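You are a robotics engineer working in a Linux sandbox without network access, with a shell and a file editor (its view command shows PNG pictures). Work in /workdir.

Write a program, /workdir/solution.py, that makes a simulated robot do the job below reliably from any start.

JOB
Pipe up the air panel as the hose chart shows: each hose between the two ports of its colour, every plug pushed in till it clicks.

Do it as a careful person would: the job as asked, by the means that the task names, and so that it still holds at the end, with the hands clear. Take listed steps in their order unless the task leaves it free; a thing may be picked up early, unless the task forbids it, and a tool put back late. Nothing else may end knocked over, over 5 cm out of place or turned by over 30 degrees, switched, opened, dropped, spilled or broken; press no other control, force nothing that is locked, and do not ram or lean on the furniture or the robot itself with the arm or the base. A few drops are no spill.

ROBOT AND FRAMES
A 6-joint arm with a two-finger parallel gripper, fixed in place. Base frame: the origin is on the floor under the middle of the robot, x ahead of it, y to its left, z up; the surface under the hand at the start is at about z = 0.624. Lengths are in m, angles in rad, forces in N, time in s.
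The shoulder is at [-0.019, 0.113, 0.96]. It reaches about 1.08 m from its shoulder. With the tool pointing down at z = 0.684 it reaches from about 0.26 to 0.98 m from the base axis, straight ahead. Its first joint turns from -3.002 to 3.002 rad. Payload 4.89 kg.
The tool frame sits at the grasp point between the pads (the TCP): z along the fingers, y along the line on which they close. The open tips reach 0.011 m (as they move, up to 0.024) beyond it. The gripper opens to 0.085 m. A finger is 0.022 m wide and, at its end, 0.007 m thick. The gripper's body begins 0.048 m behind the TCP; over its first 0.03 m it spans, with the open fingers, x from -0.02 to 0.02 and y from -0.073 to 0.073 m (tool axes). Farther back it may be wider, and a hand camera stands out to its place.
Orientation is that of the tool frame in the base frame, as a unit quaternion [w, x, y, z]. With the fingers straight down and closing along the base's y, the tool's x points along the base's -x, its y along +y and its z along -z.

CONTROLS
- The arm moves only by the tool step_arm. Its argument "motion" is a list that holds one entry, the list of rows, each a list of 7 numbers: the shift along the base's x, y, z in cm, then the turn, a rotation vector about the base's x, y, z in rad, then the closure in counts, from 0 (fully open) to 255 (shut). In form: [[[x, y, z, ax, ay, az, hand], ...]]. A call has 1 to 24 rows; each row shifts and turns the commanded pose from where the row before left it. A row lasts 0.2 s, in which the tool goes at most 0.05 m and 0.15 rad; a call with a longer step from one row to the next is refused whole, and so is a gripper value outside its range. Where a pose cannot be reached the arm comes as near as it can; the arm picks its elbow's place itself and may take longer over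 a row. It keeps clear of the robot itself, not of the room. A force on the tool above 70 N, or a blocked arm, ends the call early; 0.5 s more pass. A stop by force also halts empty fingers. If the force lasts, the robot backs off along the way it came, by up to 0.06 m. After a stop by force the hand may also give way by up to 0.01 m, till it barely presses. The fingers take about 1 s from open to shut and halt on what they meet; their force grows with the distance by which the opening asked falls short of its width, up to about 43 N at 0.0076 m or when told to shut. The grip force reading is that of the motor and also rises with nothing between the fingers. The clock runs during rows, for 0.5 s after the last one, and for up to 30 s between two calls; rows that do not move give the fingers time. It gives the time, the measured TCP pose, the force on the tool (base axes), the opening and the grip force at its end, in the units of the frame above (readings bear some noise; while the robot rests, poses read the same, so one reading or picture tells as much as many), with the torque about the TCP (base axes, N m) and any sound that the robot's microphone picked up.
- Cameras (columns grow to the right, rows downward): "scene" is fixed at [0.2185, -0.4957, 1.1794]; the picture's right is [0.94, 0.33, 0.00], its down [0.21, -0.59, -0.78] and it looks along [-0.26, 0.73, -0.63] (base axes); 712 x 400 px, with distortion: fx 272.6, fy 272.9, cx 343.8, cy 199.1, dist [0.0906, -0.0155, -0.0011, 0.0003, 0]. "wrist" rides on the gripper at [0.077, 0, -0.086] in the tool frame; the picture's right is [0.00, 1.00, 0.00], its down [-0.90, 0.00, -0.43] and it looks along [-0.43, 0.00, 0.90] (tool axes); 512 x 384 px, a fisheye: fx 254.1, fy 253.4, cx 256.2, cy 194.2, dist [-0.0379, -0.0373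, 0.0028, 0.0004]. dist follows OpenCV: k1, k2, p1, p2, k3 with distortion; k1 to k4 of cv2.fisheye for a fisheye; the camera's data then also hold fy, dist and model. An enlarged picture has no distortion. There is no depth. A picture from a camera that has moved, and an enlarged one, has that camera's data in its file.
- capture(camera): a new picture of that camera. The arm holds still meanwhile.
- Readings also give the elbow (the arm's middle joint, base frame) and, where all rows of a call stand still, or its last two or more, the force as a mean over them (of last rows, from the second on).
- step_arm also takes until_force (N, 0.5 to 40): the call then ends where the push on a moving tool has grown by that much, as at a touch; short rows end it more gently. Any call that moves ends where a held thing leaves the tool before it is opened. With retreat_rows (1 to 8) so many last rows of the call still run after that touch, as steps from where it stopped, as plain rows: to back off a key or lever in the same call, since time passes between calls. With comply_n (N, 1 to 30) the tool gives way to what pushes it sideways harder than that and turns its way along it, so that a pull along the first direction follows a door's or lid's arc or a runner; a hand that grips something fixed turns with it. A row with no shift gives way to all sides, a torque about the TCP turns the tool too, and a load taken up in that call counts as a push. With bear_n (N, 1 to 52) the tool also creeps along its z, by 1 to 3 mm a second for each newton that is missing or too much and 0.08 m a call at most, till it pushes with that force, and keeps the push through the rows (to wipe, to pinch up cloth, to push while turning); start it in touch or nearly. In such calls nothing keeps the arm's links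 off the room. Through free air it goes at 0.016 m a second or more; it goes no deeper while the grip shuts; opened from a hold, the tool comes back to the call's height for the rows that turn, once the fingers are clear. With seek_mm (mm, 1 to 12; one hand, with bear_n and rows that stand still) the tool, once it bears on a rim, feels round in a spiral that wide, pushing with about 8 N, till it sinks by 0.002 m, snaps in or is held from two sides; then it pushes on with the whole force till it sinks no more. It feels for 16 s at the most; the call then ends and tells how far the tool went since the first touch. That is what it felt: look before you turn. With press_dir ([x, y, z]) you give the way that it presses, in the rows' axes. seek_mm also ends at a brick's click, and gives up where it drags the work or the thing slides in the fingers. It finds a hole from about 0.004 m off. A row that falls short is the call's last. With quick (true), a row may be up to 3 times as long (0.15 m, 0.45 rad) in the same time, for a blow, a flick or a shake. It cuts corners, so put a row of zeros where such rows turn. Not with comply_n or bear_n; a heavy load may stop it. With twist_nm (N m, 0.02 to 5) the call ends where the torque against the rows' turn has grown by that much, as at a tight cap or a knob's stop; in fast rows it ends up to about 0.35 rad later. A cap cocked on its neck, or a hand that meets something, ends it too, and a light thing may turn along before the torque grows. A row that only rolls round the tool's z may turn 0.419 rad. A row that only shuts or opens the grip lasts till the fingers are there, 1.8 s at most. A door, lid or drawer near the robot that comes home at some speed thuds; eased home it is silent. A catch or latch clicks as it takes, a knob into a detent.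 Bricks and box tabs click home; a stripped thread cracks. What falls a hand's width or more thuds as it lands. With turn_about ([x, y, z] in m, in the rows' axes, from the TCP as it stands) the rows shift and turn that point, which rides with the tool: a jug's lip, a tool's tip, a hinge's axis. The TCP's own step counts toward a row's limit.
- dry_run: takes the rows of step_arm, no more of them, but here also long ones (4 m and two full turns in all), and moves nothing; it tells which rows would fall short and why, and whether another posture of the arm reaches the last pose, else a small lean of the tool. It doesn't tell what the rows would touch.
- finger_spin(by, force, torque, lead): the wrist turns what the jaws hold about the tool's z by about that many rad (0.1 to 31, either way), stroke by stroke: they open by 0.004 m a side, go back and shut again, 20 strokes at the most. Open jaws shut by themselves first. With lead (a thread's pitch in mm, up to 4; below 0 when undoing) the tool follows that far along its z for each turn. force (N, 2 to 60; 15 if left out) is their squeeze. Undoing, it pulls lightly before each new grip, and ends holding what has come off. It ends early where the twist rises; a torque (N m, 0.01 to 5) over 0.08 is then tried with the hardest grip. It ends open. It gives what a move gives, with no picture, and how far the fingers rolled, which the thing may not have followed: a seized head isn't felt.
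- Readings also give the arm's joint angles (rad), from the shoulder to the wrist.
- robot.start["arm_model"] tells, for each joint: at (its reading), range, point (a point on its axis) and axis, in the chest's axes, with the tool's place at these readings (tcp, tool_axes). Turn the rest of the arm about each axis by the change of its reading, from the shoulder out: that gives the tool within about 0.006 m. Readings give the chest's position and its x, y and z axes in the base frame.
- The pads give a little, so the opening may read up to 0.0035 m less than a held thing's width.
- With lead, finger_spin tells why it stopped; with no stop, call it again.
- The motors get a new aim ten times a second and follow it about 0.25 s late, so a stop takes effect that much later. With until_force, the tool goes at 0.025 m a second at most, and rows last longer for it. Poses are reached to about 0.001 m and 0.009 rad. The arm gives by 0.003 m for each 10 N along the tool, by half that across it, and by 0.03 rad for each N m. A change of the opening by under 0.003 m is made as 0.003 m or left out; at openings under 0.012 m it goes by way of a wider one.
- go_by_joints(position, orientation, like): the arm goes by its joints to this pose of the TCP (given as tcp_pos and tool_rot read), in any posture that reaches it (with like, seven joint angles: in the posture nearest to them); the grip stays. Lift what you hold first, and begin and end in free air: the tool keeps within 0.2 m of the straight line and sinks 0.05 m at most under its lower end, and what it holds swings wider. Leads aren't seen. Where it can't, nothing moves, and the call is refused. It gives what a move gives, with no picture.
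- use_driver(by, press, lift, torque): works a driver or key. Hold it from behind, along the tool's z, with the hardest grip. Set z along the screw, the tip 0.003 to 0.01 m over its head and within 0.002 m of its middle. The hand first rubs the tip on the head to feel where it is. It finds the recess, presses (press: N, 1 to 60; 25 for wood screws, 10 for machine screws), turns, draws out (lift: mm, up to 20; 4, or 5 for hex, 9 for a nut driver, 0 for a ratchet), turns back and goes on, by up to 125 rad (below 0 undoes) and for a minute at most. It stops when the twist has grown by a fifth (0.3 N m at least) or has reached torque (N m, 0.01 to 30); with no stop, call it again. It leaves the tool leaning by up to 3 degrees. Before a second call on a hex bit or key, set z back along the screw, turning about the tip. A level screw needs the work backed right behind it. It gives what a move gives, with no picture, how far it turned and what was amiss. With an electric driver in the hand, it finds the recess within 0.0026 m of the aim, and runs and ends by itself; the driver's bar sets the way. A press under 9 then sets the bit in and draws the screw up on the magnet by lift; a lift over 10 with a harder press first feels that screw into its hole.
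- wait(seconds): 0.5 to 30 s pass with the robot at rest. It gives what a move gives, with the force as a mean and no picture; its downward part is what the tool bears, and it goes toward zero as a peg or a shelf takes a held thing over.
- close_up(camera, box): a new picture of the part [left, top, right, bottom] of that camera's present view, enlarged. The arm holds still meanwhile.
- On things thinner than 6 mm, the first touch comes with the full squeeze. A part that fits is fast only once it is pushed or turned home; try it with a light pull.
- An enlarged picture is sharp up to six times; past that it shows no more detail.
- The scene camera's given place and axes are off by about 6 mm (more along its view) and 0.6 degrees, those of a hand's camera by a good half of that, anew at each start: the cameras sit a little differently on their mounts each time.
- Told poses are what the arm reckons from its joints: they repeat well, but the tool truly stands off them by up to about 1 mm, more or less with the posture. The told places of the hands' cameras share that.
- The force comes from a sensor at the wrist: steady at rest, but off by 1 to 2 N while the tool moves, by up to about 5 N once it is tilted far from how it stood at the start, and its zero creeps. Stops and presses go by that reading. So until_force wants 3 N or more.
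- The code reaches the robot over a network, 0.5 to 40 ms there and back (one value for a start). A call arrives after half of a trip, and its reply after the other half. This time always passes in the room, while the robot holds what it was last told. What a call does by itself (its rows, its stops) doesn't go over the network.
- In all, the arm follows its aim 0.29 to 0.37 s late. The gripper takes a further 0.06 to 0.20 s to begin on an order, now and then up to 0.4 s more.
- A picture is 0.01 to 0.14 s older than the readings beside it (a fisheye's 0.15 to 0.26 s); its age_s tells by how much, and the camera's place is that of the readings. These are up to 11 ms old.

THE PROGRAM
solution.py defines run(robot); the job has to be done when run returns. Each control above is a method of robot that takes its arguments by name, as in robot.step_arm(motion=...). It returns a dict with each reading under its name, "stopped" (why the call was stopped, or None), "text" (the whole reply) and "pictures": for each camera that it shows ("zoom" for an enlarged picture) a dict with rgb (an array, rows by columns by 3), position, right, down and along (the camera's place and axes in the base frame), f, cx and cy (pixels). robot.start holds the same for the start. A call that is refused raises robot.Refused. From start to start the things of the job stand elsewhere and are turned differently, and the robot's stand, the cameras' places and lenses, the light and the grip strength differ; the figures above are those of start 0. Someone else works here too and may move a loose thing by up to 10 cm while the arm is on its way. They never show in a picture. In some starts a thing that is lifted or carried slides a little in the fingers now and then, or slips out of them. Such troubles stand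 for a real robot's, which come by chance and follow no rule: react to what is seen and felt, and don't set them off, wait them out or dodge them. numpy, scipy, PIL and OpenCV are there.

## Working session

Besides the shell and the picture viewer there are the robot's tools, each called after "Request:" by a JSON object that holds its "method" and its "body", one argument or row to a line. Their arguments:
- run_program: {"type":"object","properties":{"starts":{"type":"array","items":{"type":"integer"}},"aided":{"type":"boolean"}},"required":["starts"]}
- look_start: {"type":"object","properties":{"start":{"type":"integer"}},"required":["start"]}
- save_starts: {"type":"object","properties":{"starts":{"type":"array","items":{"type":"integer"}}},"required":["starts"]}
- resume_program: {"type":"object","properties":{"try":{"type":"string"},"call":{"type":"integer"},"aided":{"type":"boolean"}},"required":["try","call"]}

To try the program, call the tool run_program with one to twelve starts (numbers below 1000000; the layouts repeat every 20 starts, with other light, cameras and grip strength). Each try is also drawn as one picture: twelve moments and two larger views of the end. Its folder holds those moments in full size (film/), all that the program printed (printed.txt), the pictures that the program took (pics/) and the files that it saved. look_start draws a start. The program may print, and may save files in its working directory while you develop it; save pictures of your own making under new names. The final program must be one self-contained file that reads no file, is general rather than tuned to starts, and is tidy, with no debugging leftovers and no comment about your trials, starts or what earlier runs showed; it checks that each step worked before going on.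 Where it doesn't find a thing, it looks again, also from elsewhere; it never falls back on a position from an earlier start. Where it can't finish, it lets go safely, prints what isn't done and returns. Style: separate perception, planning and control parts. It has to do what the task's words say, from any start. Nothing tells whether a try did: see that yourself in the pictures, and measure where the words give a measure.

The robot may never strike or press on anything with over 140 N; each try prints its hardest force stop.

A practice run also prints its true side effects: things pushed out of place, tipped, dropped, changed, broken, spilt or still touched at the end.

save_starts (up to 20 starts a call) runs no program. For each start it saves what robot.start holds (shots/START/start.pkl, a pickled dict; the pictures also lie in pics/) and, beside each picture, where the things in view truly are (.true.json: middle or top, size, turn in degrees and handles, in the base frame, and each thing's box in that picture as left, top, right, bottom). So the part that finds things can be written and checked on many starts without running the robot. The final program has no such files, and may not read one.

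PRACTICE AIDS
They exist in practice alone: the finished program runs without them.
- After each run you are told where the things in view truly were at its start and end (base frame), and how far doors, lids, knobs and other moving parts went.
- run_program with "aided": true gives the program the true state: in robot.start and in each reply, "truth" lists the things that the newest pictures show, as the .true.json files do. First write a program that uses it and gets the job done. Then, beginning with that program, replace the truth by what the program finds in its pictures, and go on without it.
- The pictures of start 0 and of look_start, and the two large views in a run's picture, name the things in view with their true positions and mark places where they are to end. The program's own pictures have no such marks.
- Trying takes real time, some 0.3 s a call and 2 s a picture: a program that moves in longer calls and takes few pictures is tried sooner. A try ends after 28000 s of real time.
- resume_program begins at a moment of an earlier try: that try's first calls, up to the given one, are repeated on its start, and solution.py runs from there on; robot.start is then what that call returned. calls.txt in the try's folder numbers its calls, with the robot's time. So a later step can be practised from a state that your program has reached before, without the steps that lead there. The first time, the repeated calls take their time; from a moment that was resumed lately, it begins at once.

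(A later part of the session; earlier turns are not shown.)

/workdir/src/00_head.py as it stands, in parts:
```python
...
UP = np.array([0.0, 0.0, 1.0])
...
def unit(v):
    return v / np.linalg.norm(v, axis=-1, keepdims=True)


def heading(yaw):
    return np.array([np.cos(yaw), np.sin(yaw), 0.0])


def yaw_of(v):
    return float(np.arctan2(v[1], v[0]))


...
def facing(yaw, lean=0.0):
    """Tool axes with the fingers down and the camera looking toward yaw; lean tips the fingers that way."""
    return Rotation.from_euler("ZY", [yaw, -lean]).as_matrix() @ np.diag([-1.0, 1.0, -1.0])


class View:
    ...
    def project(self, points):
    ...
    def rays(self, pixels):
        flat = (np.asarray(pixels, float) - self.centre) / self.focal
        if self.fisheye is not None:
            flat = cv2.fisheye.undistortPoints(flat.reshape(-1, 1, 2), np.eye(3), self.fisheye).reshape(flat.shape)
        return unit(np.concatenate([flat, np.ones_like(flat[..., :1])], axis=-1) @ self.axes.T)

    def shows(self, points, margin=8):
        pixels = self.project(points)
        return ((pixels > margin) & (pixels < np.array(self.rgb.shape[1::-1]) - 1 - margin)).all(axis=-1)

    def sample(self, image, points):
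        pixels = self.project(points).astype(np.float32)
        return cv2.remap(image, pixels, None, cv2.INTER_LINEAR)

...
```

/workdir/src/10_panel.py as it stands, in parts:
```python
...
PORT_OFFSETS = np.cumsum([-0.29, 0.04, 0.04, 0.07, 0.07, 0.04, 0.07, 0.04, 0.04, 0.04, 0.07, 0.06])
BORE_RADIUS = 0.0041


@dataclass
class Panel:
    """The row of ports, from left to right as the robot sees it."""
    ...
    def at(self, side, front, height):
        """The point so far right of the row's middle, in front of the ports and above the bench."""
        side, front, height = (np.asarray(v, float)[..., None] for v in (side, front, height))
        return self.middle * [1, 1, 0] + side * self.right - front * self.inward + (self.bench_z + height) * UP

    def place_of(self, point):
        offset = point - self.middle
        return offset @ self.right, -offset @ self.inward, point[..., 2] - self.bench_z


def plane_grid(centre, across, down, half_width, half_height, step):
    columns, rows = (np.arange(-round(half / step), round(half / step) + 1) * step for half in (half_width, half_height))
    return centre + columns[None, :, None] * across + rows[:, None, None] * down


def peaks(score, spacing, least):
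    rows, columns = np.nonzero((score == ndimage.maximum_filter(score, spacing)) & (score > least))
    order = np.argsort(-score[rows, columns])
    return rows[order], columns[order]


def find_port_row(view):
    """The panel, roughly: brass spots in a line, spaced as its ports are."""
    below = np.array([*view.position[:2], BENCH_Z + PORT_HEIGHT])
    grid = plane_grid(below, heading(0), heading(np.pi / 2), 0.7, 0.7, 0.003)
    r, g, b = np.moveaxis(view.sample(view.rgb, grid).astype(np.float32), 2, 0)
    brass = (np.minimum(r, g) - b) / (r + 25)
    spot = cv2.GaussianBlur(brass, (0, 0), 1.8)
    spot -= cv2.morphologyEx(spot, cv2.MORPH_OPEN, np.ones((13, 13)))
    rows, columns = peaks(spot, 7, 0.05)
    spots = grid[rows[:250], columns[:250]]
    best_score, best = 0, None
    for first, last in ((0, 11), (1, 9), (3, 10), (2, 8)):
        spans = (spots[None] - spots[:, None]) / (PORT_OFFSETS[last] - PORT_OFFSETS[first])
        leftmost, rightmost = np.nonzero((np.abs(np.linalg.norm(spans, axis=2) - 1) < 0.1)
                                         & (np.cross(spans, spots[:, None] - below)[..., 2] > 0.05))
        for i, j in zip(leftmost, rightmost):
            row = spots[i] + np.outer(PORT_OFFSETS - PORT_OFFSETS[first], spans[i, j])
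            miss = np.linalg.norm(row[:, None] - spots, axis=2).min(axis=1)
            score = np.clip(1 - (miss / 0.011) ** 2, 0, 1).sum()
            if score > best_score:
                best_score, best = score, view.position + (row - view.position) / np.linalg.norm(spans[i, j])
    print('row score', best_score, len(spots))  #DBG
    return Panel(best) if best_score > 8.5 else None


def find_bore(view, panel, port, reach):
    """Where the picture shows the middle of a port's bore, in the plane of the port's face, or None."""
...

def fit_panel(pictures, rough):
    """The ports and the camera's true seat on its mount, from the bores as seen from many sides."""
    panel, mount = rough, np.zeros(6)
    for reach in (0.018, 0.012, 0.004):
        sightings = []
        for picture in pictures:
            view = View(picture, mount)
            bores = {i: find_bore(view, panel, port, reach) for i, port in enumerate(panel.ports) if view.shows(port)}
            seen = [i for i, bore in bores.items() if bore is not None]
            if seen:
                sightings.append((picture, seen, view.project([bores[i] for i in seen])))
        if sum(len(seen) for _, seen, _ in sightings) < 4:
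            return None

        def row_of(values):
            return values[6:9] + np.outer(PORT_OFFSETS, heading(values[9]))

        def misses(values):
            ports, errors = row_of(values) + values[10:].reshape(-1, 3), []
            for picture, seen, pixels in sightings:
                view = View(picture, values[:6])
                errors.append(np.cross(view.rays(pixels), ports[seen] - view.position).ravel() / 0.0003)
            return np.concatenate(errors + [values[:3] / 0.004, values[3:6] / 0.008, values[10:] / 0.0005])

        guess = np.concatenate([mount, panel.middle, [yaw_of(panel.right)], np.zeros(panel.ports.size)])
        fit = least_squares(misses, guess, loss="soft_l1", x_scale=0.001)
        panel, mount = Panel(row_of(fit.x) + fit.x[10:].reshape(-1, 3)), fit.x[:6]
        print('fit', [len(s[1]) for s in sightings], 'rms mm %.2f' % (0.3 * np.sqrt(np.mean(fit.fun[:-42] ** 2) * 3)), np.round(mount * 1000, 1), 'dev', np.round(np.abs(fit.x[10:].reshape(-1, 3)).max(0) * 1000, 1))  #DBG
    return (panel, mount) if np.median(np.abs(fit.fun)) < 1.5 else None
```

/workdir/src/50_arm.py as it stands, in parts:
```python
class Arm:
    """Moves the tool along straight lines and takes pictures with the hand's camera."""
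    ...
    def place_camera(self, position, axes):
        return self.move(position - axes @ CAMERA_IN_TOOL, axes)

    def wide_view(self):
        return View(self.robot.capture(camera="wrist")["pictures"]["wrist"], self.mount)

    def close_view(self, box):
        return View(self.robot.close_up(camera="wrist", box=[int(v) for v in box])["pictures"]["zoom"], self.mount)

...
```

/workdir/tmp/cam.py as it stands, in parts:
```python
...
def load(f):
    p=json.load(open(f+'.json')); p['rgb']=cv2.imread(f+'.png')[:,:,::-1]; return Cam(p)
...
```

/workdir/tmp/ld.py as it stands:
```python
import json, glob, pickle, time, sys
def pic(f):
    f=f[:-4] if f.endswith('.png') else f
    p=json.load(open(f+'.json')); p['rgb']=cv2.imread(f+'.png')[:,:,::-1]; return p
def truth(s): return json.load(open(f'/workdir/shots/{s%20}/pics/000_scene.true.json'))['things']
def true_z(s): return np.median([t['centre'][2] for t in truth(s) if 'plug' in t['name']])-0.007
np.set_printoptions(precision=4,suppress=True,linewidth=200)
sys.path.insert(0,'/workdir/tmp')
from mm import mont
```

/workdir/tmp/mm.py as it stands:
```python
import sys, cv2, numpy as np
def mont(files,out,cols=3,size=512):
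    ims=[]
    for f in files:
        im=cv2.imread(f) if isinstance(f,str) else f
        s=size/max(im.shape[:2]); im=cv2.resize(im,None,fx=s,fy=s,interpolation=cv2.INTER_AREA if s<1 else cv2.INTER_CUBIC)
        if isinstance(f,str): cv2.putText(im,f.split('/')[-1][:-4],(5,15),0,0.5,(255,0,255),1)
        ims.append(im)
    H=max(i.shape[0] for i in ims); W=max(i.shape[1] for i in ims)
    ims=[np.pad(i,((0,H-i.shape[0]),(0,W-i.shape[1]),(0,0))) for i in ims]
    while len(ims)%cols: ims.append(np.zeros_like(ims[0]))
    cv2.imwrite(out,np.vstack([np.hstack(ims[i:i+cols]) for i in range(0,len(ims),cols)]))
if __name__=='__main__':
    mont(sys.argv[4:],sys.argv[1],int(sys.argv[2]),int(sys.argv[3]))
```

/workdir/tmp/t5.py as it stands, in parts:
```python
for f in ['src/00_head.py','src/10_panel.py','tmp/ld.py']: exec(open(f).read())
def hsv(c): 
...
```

View /workdir/tmp/a.png

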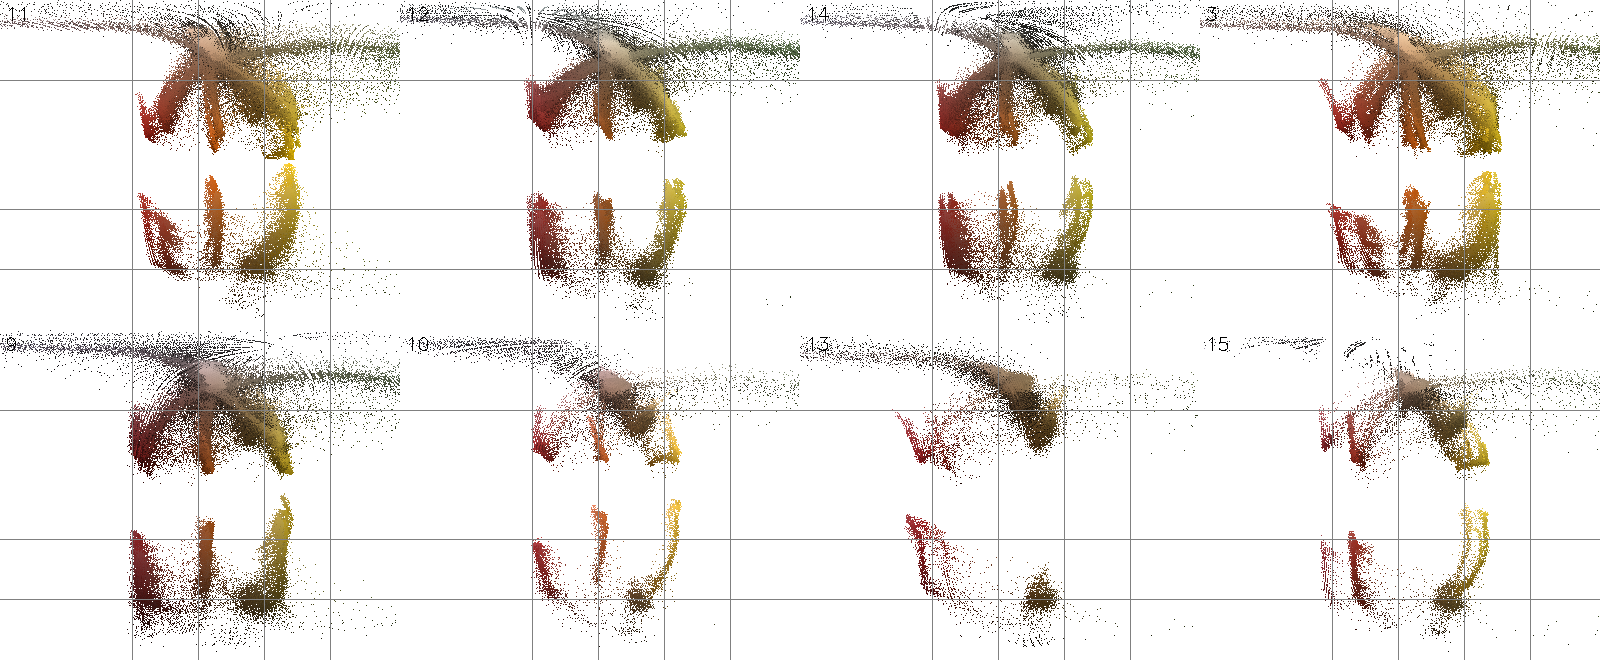

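```bash
cd /workdir; cat src/00_head.py src/10_panel.py src/50_arm.py - > solution.py <<'E'
def run(robot):
    a=Arm(robot); out=[]; a.mount=np.array([0.3,-0.8,-1.9,-0.4,-1.9,1.9])/1000
    for c,y in (([0.448,0.51,0.631],37),([0.339,0.567,0.631],26)):
        y=np.radians(y); c=np.array(c)-0.004*heading(y)
        a.place_camera(c+0.25*UP,facing(y,-0.3))
        for h in (0.15,0.25):
            a.place_camera(c+h*UP,facing(y,-0.3))
            u,v=a.wide_view().project(c)
            out.append((a.close_view([u-55*.15/h,v-55*.15/h,u+55*.15/h,v+55*.15/h]).picture,c,y))
    import pickle; pickle.dump(out,open('out.pkl','wb'))
E
```

```text
(no output)
```

Request:
{"method": "run_program", "body": {
  "starts": [0],
  "aided": true
}}

```text
start 0: the program ran to its end; ended at 11 s after 14 calls; force stops 0; side effects: none; picture: runs/008_start0/film.png
truly, at the start (base frame, m): yellow hose middle [0.205, 0.537, 0.628]; yellow plug middle [0.31, 0.625, 0.631], turned -64.0 degrees; yellow plug middle [0.339, 0.567, 0.631], turned -64.0 degrees; blue hose middle [0.323, 0.455, 0.628]; blue plug middle [0.41, 0.561, 0.631], turned -53.0 degrees; blue plug middle [0.448, 0.51, 0.631], turned -53.0 degrees; green hose middle [0.396, 0.385, 0.628]; green plug middle [0.495, 0.48, 0.631], turned -59.0 degrees; green plug middle [0.528, 0.425, 0.631], turned -59.0 degrees; black hose middle [0.52, 0.284, 0.628]; black plug middle [0.592, 0.4, 0.631], turned -45.0 degrees; black plug middle [0.637, 0.355, 0.631], turned -45.0 degrees; red hose middle [0.617, 0.193, 0.63]; red plug middle [0.686, 0.308, 0.631], turned -44.0 degrees; red plug middle [0.719, 0.281, 0.631], turned -36.0 degrees; orange hose middle [0.602, 0.124, 0.629]
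truly, at the end (base frame, m): yellow hose middle [0.205, 0.537, 0.628]; yellow plug middle [0.31, 0.625, 0.631], turned -64.0 degrees; yellow plug middle [0.339, 0.567, 0.631], turned -64.0 degrees; blue hose middle [0.323, 0.455, 0.628]; blue plug middle [0.41, 0.561, 0.631], turned -53.0 degrees; blue plug middle [0.448, 0.51, 0.631], turned -53.0 degrees; green hose middle [0.396, 0.385, 0.628]; green plug middle [0.495, 0.48, 0.631], turned -59.0 degrees; green plug middle [0.528, 0.425, 0.631], turned -59.0 degrees; black hose middle [0.52, 0.284, 0.628]; black plug middle [0.592, 0.4, 0.631], turned -45.0 degrees; black plug middle [0.637, 0.355, 0.631], turned -45.0 degrees; red hose middle [0.617, 0.193, 0.63]; red plug middle [0.686, 0.308, 0.631], turned -44.0 degrees; red plug middle [0.719, 0.281, 0.631], turned -36.0 degrees; orange hose middle [0.602, 0.124, 0.629]
```

```bash
cd /workdir; cat > tmp/t6.py <<'E'
for f in ['src/00_head.py','src/10_panel.py','tmp/ld.py']: exec(open(f).read())
ims=[]
for p,c,y in pickle.load(open('runs/008_start0/out.pkl','rb'))[:3]:
    v=View(p,np.array([0.3,-0.8,-1.9,-0.4,-1.9,1.9])/1000)
    im=v.sample(v.rgb,plane_grid(c,heading(y),heading(y-np.pi/2),0.032,0.011,0.00005))[:,:,::-1].copy()
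    for k in range(0,im.shape[1],20):
        im[:(16 if k%100==0 else 8),k]=0
        if k%100==0: cv2.putText(im,str(k//20),(k+2,28),0,0.4,(0,0,0))
    ims.append(im)
cv2.imwrite('tmp/a.png',np.vstack([ims[0],ims[2]]))
E
python3 tmp/t6.py
```

```text
(no output)
```

View /workdir/tmp/a.png

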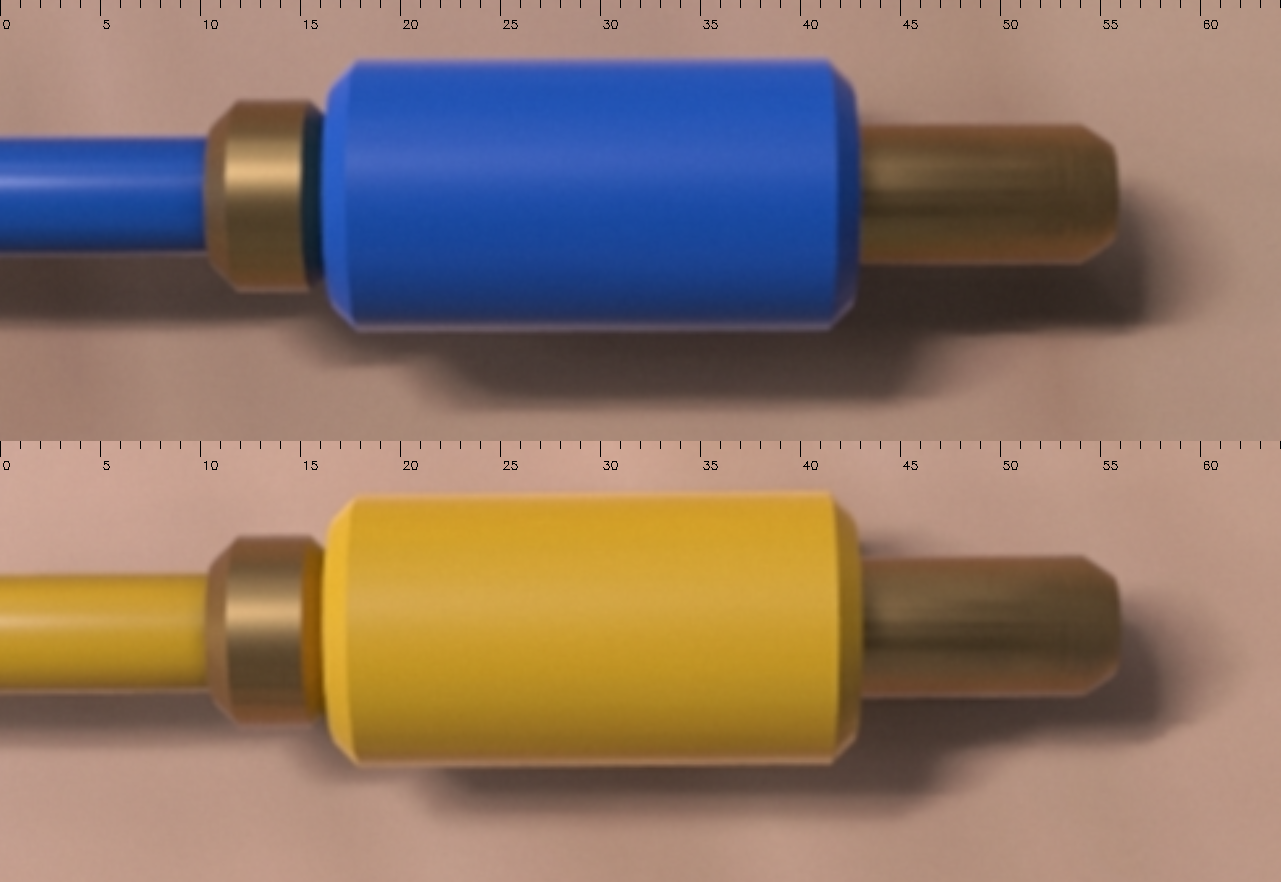

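```bash
cd /workdir; python3 - <<'E'
s=open('/workdir/src/10_panel.py').read()
i=s.index('def fit_panel')
s=s[:i]+'''def fit_panel(views, rough):
    """The panel and the camera's true seat on its mount, from the bores as seen from several sides."""
    panel, mount = rough, np.zeros(6)
    for reach in (0.018, 0.010, 0.004):
        sightings = []
        for view in (View(view.picture, mount) for view in views):
            bores = {i: find_bore(view, panel, port, reach) for i, port in enumerate(panel.ports) if view.shows(port)}
            seen = [i for i, bore in bores.items() if bore is not None]
            if seen:
                sightings.append((view.picture, seen, view.project([bores[i] for i in seen])))
        if sum(len(seen) for _, seen, _ in sightings) < 6:
            return None

        def row_of(values):
            return values[6:9] + np.outer(PORT_OFFSETS, heading(values[9]))

        def misses(values):
            errors = [values[:3] / 0.004, values[3:6] / 0.007]
            for picture, seen, pixels in sightings:
                view = View(picture, values[:6])
                errors.append(np.cross(view.rays(pixels), row_of(values)[seen] - view.position).ravel() / 0.0002)
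            return np.concatenate(errors)

        guess = np.concatenate([mount, panel.middle, [yaw_of(panel.right)]])
        fit = least_squares(misses, guess, loss="soft_l1", f_scale=2, x_scale=0.001)
        panel, mount = Panel(row_of(fit.x)), fit.x[:6]
    print('fit', [len(s[1]) for s in sightings], 'rms mm %.2f' % (0.2 * np.sqrt(np.mean(fit.fun[6:] ** 2) * 3)), np.round(mount * 1000, 1), 'bench %.4f' % panel.bench_z)  #DBG
    agreeing = np.linalg.norm(fit.fun[6:].reshape(-1, 3), axis=1) < 4
    return (panel, mount) if agreeing.sum() >= 3 * len(views) else None
'''
s=s.replace('''    return Panel(best) if best_score > 8.5 else None''','''    return Panel(best - FITTING_DEPTH * Panel(best).inward) if best_score > 7.5 else None''')
s=s.replace("BORE_RADIUS = 0.0041\n","BORE_RADIUS = 0.0041\nFITTING_DEPTH = 0.012\n")
open('/workdir/src/10_panel.py','w').write(s)
E
cat > src/20_plugs.py <<'E'

COLOURS = ("yellow", "blue", "green", "black", "red", "orange")
BRASS, WOOD = len(COLOURS), len(COLOURS) + 1
SLEEVE_RADIUS = 0.007
SLEEVE_HALF = 0.013
PLUG_TIP = 0.026
PLUG_TAIL = -0.019


def ramp(value, zero, one):
    return np.clip((value - zero) / (one - zero), 0, 1)


def colour_maps(view, panel):
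    """For each pixel, how much it looks like each hose colour, like brass and like the bench."""
    bench = plane_grid(panel.at(0, 0.17, 0), panel.right, panel.inward, 0.46, 0.17, 0.004)
    samples = view.sample(view.rgb, bench)[view.shows(bench)]
    if len(samples) < 30:
        samples = view.rgb.reshape(-1, 3)
    samples = samples[samples[:, 0] >= 0.6 * np.percentile(samples[:, 0], 85)]
    gain = np.array([1.0, 0.8, 0.65]) / np.maximum(np.median(samples, axis=0), 1)
    rgb = cv2.GaussianBlur((view.rgb * gain).astype(np.float32), (0, 0), 0.7)
    hue, saturation, value = np.moveaxis(cv2.cvtColor(rgb, cv2.COLOR_RGB2HSV), 2, 0)
    hue = (hue + 60) % 360 - 60
    vivid = ramp(saturation, 0.50, 0.64)
    yellow = vivid * ramp(hue, 33, 38) * ramp(hue, 80, 65) * ramp(value + (hue - 40) / 50, 0.55, 0.75)
    blue = ramp(saturation, 0.15, 0.35) * ramp(np.abs(hue - 225), 50, 35) * ramp(saturation * value, 0.08, 0.16)
    green = ramp(saturation, 0.15, 0.30) * ramp(np.abs(hue - 125), 60, 45) * ramp(saturation * value, 0.05, 0.11)
    black = ramp(value + 2.5 * value * saturation, 0.72, 0.50) * (1 - np.maximum(blue, green))
    red = ramp(saturation, 0.36, 0.52) * ramp(hue, 17, 13) * ramp(hue, -40, -25) * (1 - black)
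    orange = vivid * ramp(hue, 13, 17) * ramp(hue, 33, 29) * ramp(value, 0.45, 0.65)
    brass = ramp(saturation, 0.36, 0.48) * ramp(hue, 27, 32) * ramp(hue, 65, 50) * (1 - yellow) * (1 - black)
    brass *= np.maximum(ramp(value, 0.9, 0.75), vivid)
    things = [yellow, blue, green, black, red, orange, brass]
    return np.dstack(things + [np.clip(1 - sum(things), 0, 1)])


@dataclass
class Plug:
    """The middle of a plug's sleeve and the way its stem points."""
    colour: int
    centre: np.ndarray
    axis: np.ndarray
    score: float = 0.0

    @property
    def across(self):
        return unit(np.cross(UP, self.axis))


def plug_pattern():
    """Rows of (along, across, kind of evidence, weight) that draw a plug as seen from its side."""
    parts = []
    for kind, weight, boxes in (
            (0, 1.00, [(-12.5, 12.5, -6.5, 6.5)]),
            (0, 0.20, [(-27.5, -19.5, -2.0, 2.0)]),
            (1, 0.50, [(13.5, 25.5, -3.0, 3.0)]),
            (1, 0.25, [(-18.5, -13.5, -4.0, 4.0)]),
            (2, 0.70, [(-15.5, 15.5, 7.5, 9.5), (-15.5, 15.5, -9.5, -7.5), (13.5, 16.5, -6.5, 6.5)]),
            (3, 0.20, [(26.5, 29.5, -3.0, 3.0), (15.5, 25.5, 4.0, 5.0), (15.5, 25.5, -5.0, -4.0)])):
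        points = np.array([(along, across) for a, b, c, d in boxes
                           for along in np.arange(a, b + 0.1) for across in np.arange(c, d + 0.1)]) / 1000
        parts.append(np.column_stack([points, np.full(len(points), kind), np.full(len(points), weight / len(points))]))
    return np.vstack(parts)


PLUG_PATTERN = plug_pattern()


def plug_evidence(maps, colour):
    """Four maps: for the sleeve, for the brass parts, for what is beside the sleeve and beside the stem."""
    own, brass, wood = maps[..., colour], maps[..., BRASS], maps[..., WOOD]
    return np.stack([own - wood - 0.5 * brass, brass - wood - 0.7 * own, -own, -brass - own])


def find_plugs(grid, maps, colour):
    """Likely plugs of a colour in a flat map of the bench, the likeliest first."""
    step = np.linalg.norm(grid[0, 1] - grid[0, 0])
    column_way, row_way = unit(grid[0, 1] - grid[0, 0]), unit(grid[1, 0] - grid[0, 0])
    along, across, kind, weight = PLUG_PATTERN.T
    half = int(0.031 / step) + 1
    evidence, angles, scores = plug_evidence(maps, colour), np.radians(np.arange(0, 360, 10)), []
    for angle in angles:
        offsets = (along + 1j * across) * np.exp(1j * angle) / step + half * (1 + 1j)
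        kernels = np.zeros((len(evidence), 2 * half + 1, 2 * half + 1), np.float32)
        np.add.at(kernels, (kind.astype(int), np.rint(offsets.imag).astype(int), np.rint(offsets.real).astype(int)), weight)
        scores.append(sum(cv2.filter2D(layer, -1, kernel) for layer, kernel in zip(evidence, kernels)))
    best, which = np.max(scores, axis=0), np.argmax(scores, axis=0)
    best *= cv2.GaussianBlur(maps[..., colour], (0, 0), 0.005 / step) > 0.2
    plugs = []
    for row, column in list(zip(*peaks(best, 2 * int(0.008 / step) + 1, 0.45)))[:5]:
        angle = angles[which[row, column]]
        plugs.append(Plug(colour, grid[row, column], np.cos(angle) * column_way + np.sin(angle) * row_way, best[row, column]))
    return plugs


def bench_map(views, panel):
    """A flat map of the bench in front of the panel, each spot taken from the view most nearly above it."""
    grid = plane_grid(panel.at(0, 0.195, SLEEVE_RADIUS), panel.right, -panel.inward, 0.56, 0.21, 0.0015)
    maps = np.zeros(grid.shape[:2] + (WOOD + 1,), np.float32)
    nearest = np.full(grid.shape[:2], np.inf)
    for view in views:
        distance = np.where(view.shows(grid, 1), np.linalg.norm(grid - view.position, axis=2), np.inf)
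        better = distance < nearest
        maps[better] = view.sample(colour_maps(view, panel), grid)[better]
        nearest[better] = distance[better]
    return grid, maps


def chart_inks(rgb):
    """For each pixel of a picture of the chart: the index of its line colour, or -1 for paper."""
    rgb = cv2.GaussianBlur(rgb.astype(np.float32), (0, 0), sigmaX=0.6, sigmaY=1.2)
    paper = cv2.blur(cv2.morphologyEx(rgb, cv2.MORPH_CLOSE, np.ones((15, 15))), (9, 9))
    return rgb / np.maximum(paper, 1)


def ink_name(ink):
    hue, saturation, value = cv2.cvtColor(ink.reshape(1, 1, 3), cv2.COLOR_RGB2HSV)[0, 0]
    if saturation * value < 0.13:
        return "black" if value < 0.7 else None
    names = ("red", "orange", "yellow", "green", "blue", "red")
    return names[np.searchsorted([11, 35, 80, 180, 290], hue)]


def read_chart(view):
    """For each colour, the two ports that its line joins, or None.

    A scan just under the chart's row of ports cuts twelve lines, two of each colour.
    """
    inks = chart_inks(view.rgb[::-1, ::-1])
    height, width = inks.shape[:2]
    votes = {}
    for slope in np.linspace(-0.12, 0.12, 9):
        shear = np.array([[1, 0, 0], [slope, 1, -slope * width / 2]])
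        for scan in cv2.warpAffine(inks, shear, (width, height), borderValue=(1, 1, 1)):
            darkness = 1 - scan.min(axis=1)
            strokes = [part for part, in ndimage.find_objects(ndimage.label(darkness > 0.28)[0])]
            if not len(PORT_OFFSETS) <= len(strokes) <= len(PORT_OFFSETS) + 3:
                continue
            names = [ink_name(scan[part][np.argmax(darkness[part])]) for part in strokes]
            for first in range(len(names) - len(PORT_OFFSETS) + 1):
                order = tuple(names[first:first + len(PORT_OFFSETS)])
                if all(order.count(name) == 2 for name in COLOURS):
                    votes[order] = votes.get(order, 0) + 1
    print('chart votes', {''.join(n[0] + n[-1] + ' ' for n in k): v for k, v in votes.items()})  #DBG
    order = max(votes, key=votes.get, default=None)
    if order is None or votes[order] < max(4, 0.75 * sum(votes.values())):
        return None
    return {colour: [port for port, ink in enumerate(order) if ink == name] for colour, name in enumerate(COLOURS)}
E
cat >> tmp/ld.py <<'E'
PAL=np.array([[0,230,255],[255,80,0],[0,170,0],[0,0,0],[0,0,230],[0,130,255],[255,0,255],[255,255,255]],np.float32)
def paint(maps): return np.clip(maps@PAL,0,255).astype(np.uint8)
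E
cat > tmp/t7.py <<'E'
for f in ['src/00_head.py','src/10_panel.py','src/20_plugs.py','tmp/ld.py']: exec(open(f).read())
ims=[]
for s in [11,12,14,3,9]:
    o=pickle.load(open(f'runs/007_start{s}/out.pkl','rb')); P=Panel(o['ports']); m=o['mount']
    t=time.time()
    g,M=bench_map([View(p,m) for p in o['survey']],P); im=cv2.resize(paint(M),None,fx=1,fy=1)
    line=''
    for c in range(6):
        pl=find_plugs(g,M,c); line+=' %s %s'%(COLOURS[c][:3],np.round([p.score for p in pl],2))
        for p in pl[:2]:
            f=lambda x:tuple(int(v) for v in ((np.array(P.place_of(x))[:2]+[0.56,0.015])/0.0015))
            cv2.arrowedLine(im,f(p.centre+0.028*p.axis),f(p.centre+0.05*p.axis),(90,90,90),1)
    print(s,round(time.time()-t,1),line); ims.append(im)
for s in [10,11,12,13,14,15,3,5,2,9]:
    t=time.time(); r=read_chart(View(pic(sorted(glob.glob(f'runs/007_start{s}/pics/*zoom.png'))[0])))
mont(ims,'tmp/a.png',2,750)
E
python3 tmp/t7.py
```

```text
11 6.4  yel [0.88 0.68] blu [0.88 0.86] gre [1.2  1.16] bla [0.86 0.85] red [1.11 0.92] ora [1.11 0.93]
12 6.6  yel [1.29 1.17] blu [0.85 0.67] gre [1.16 1.  ] bla [1.18 0.93] red [0.89 0.84] ora [1.11 0.83]
14 6.7  yel [1.09 1.08] blu [0.87 0.87] gre [1.16 1.13] bla [1.34 1.  ] red [1.13 1.09] ora [1.03 0.83]
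3 6.7  yel [1.13 1.13] blu [0.95 0.78] gre [1.23 1.04] bla [0.85 0.79] red [1.16 1.05] ora [1.15 1.13]
9 7.0  yel [1.23 1.12] blu [0.88 0.79] gre [1.25 1.16] bla [1.11 0.93] red [1.03 0.96] ora [1.28 1.19]
chart votes {'bk oe be bk oe yw be yw rd gn rd gn ': 76, 'oe bk be bk oe yw be yw rd gn rd gn ': 7}
chart votes {'bk oe be bk oe yw be yw rd gn rd gn ': 79, 'oe bk be bk oe yw be yw rd gn rd gn ': 7}
chart votes {'oe be bk bk oe yw be yw rd gn rd gn ': 1, 'bk oe be bk oe yw be yw rd gn rd gn ': 68, 'oe be bk oe yw be yw rd gn rd gn bk ': 11, 'oe bk be bk oe yw be yw rd gn rd gn ': 8}
chart votes {'bk oe be bk oe yw be yw rd gn rd gn ': 74, 'oe bk be bk oe yw be yw rd gn rd gn ': 7}
chart votes {'oe be bk oe yw be yw rd gn rd gn bk ': 79, 'bk oe be bk oe yw be yw rd gn rd gn ': 74, 'oe be bk oe yw be yw rd gn bk rd gn ': 1, 'oe bk be bk oe yw be yw rd gn rd gn ': 9, 'oe be oe yw be yw rd gn rd gn bk bk ': 1}
chart votes {'oe be bk oe yw be yw rd gn rd gn bk ': 69, 'bk oe be bk oe yw be yw rd gn rd gn ': 67, 'oe be bk bk oe yw be yw rd gn rd gn ': 1, 'oe bk be bk oe yw be yw rd gn rd gn ': 8, 'oe be oe yw be yw rd gn rd gn bk bk ': 2}
chart votes {'bk oe be bk oe yw be yw rd gn rd gn ': 71, 'oe be bk bk oe yw be yw rd gn rd gn ': 3, 'oe be bk oe yw be yw rd gn rd gn bk ': 7, 'oe bk be bk oe yw be yw rd gn rd gn ': 5}
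chart votes {'bk oe be bk oe yw be yw rd gn rd gn ': 74, 'oe be bk oe yw be yw rd gn bk rd gn ': 2, 'oe bk be bk oe yw be yw rd gn rd gn ': 7, 'oe be bk oe yw be yw rd gn rd gn bk ': 2}
chart votes {'oe be bk oe yw be yw rd gn rd gn bk ': 78, 'bk oe be bk oe yw be yw rd gn rd gn ': 72, 'oe be bk bk oe yw be yw rd gn rd gn ': 2, 'oe bk be bk oe yw be yw rd gn rd gn ': 8, 'oe be oe yw be yw rd gn rd gn bk bk ': 5}
chart votes {'oe be bk oe yw be yw rd gn rd gn bk ': 75, 'bk oe be bk oe yw be yw rd gn rd gn ': 66, 'oe bk be bk oe yw be yw rd gn rd gn ': 9, 'oe be bk oe yw be yw rd gn bk rd gn ': 1, 'oe be oe yw be yw rd gn rd gn bk bk ': 4}
```

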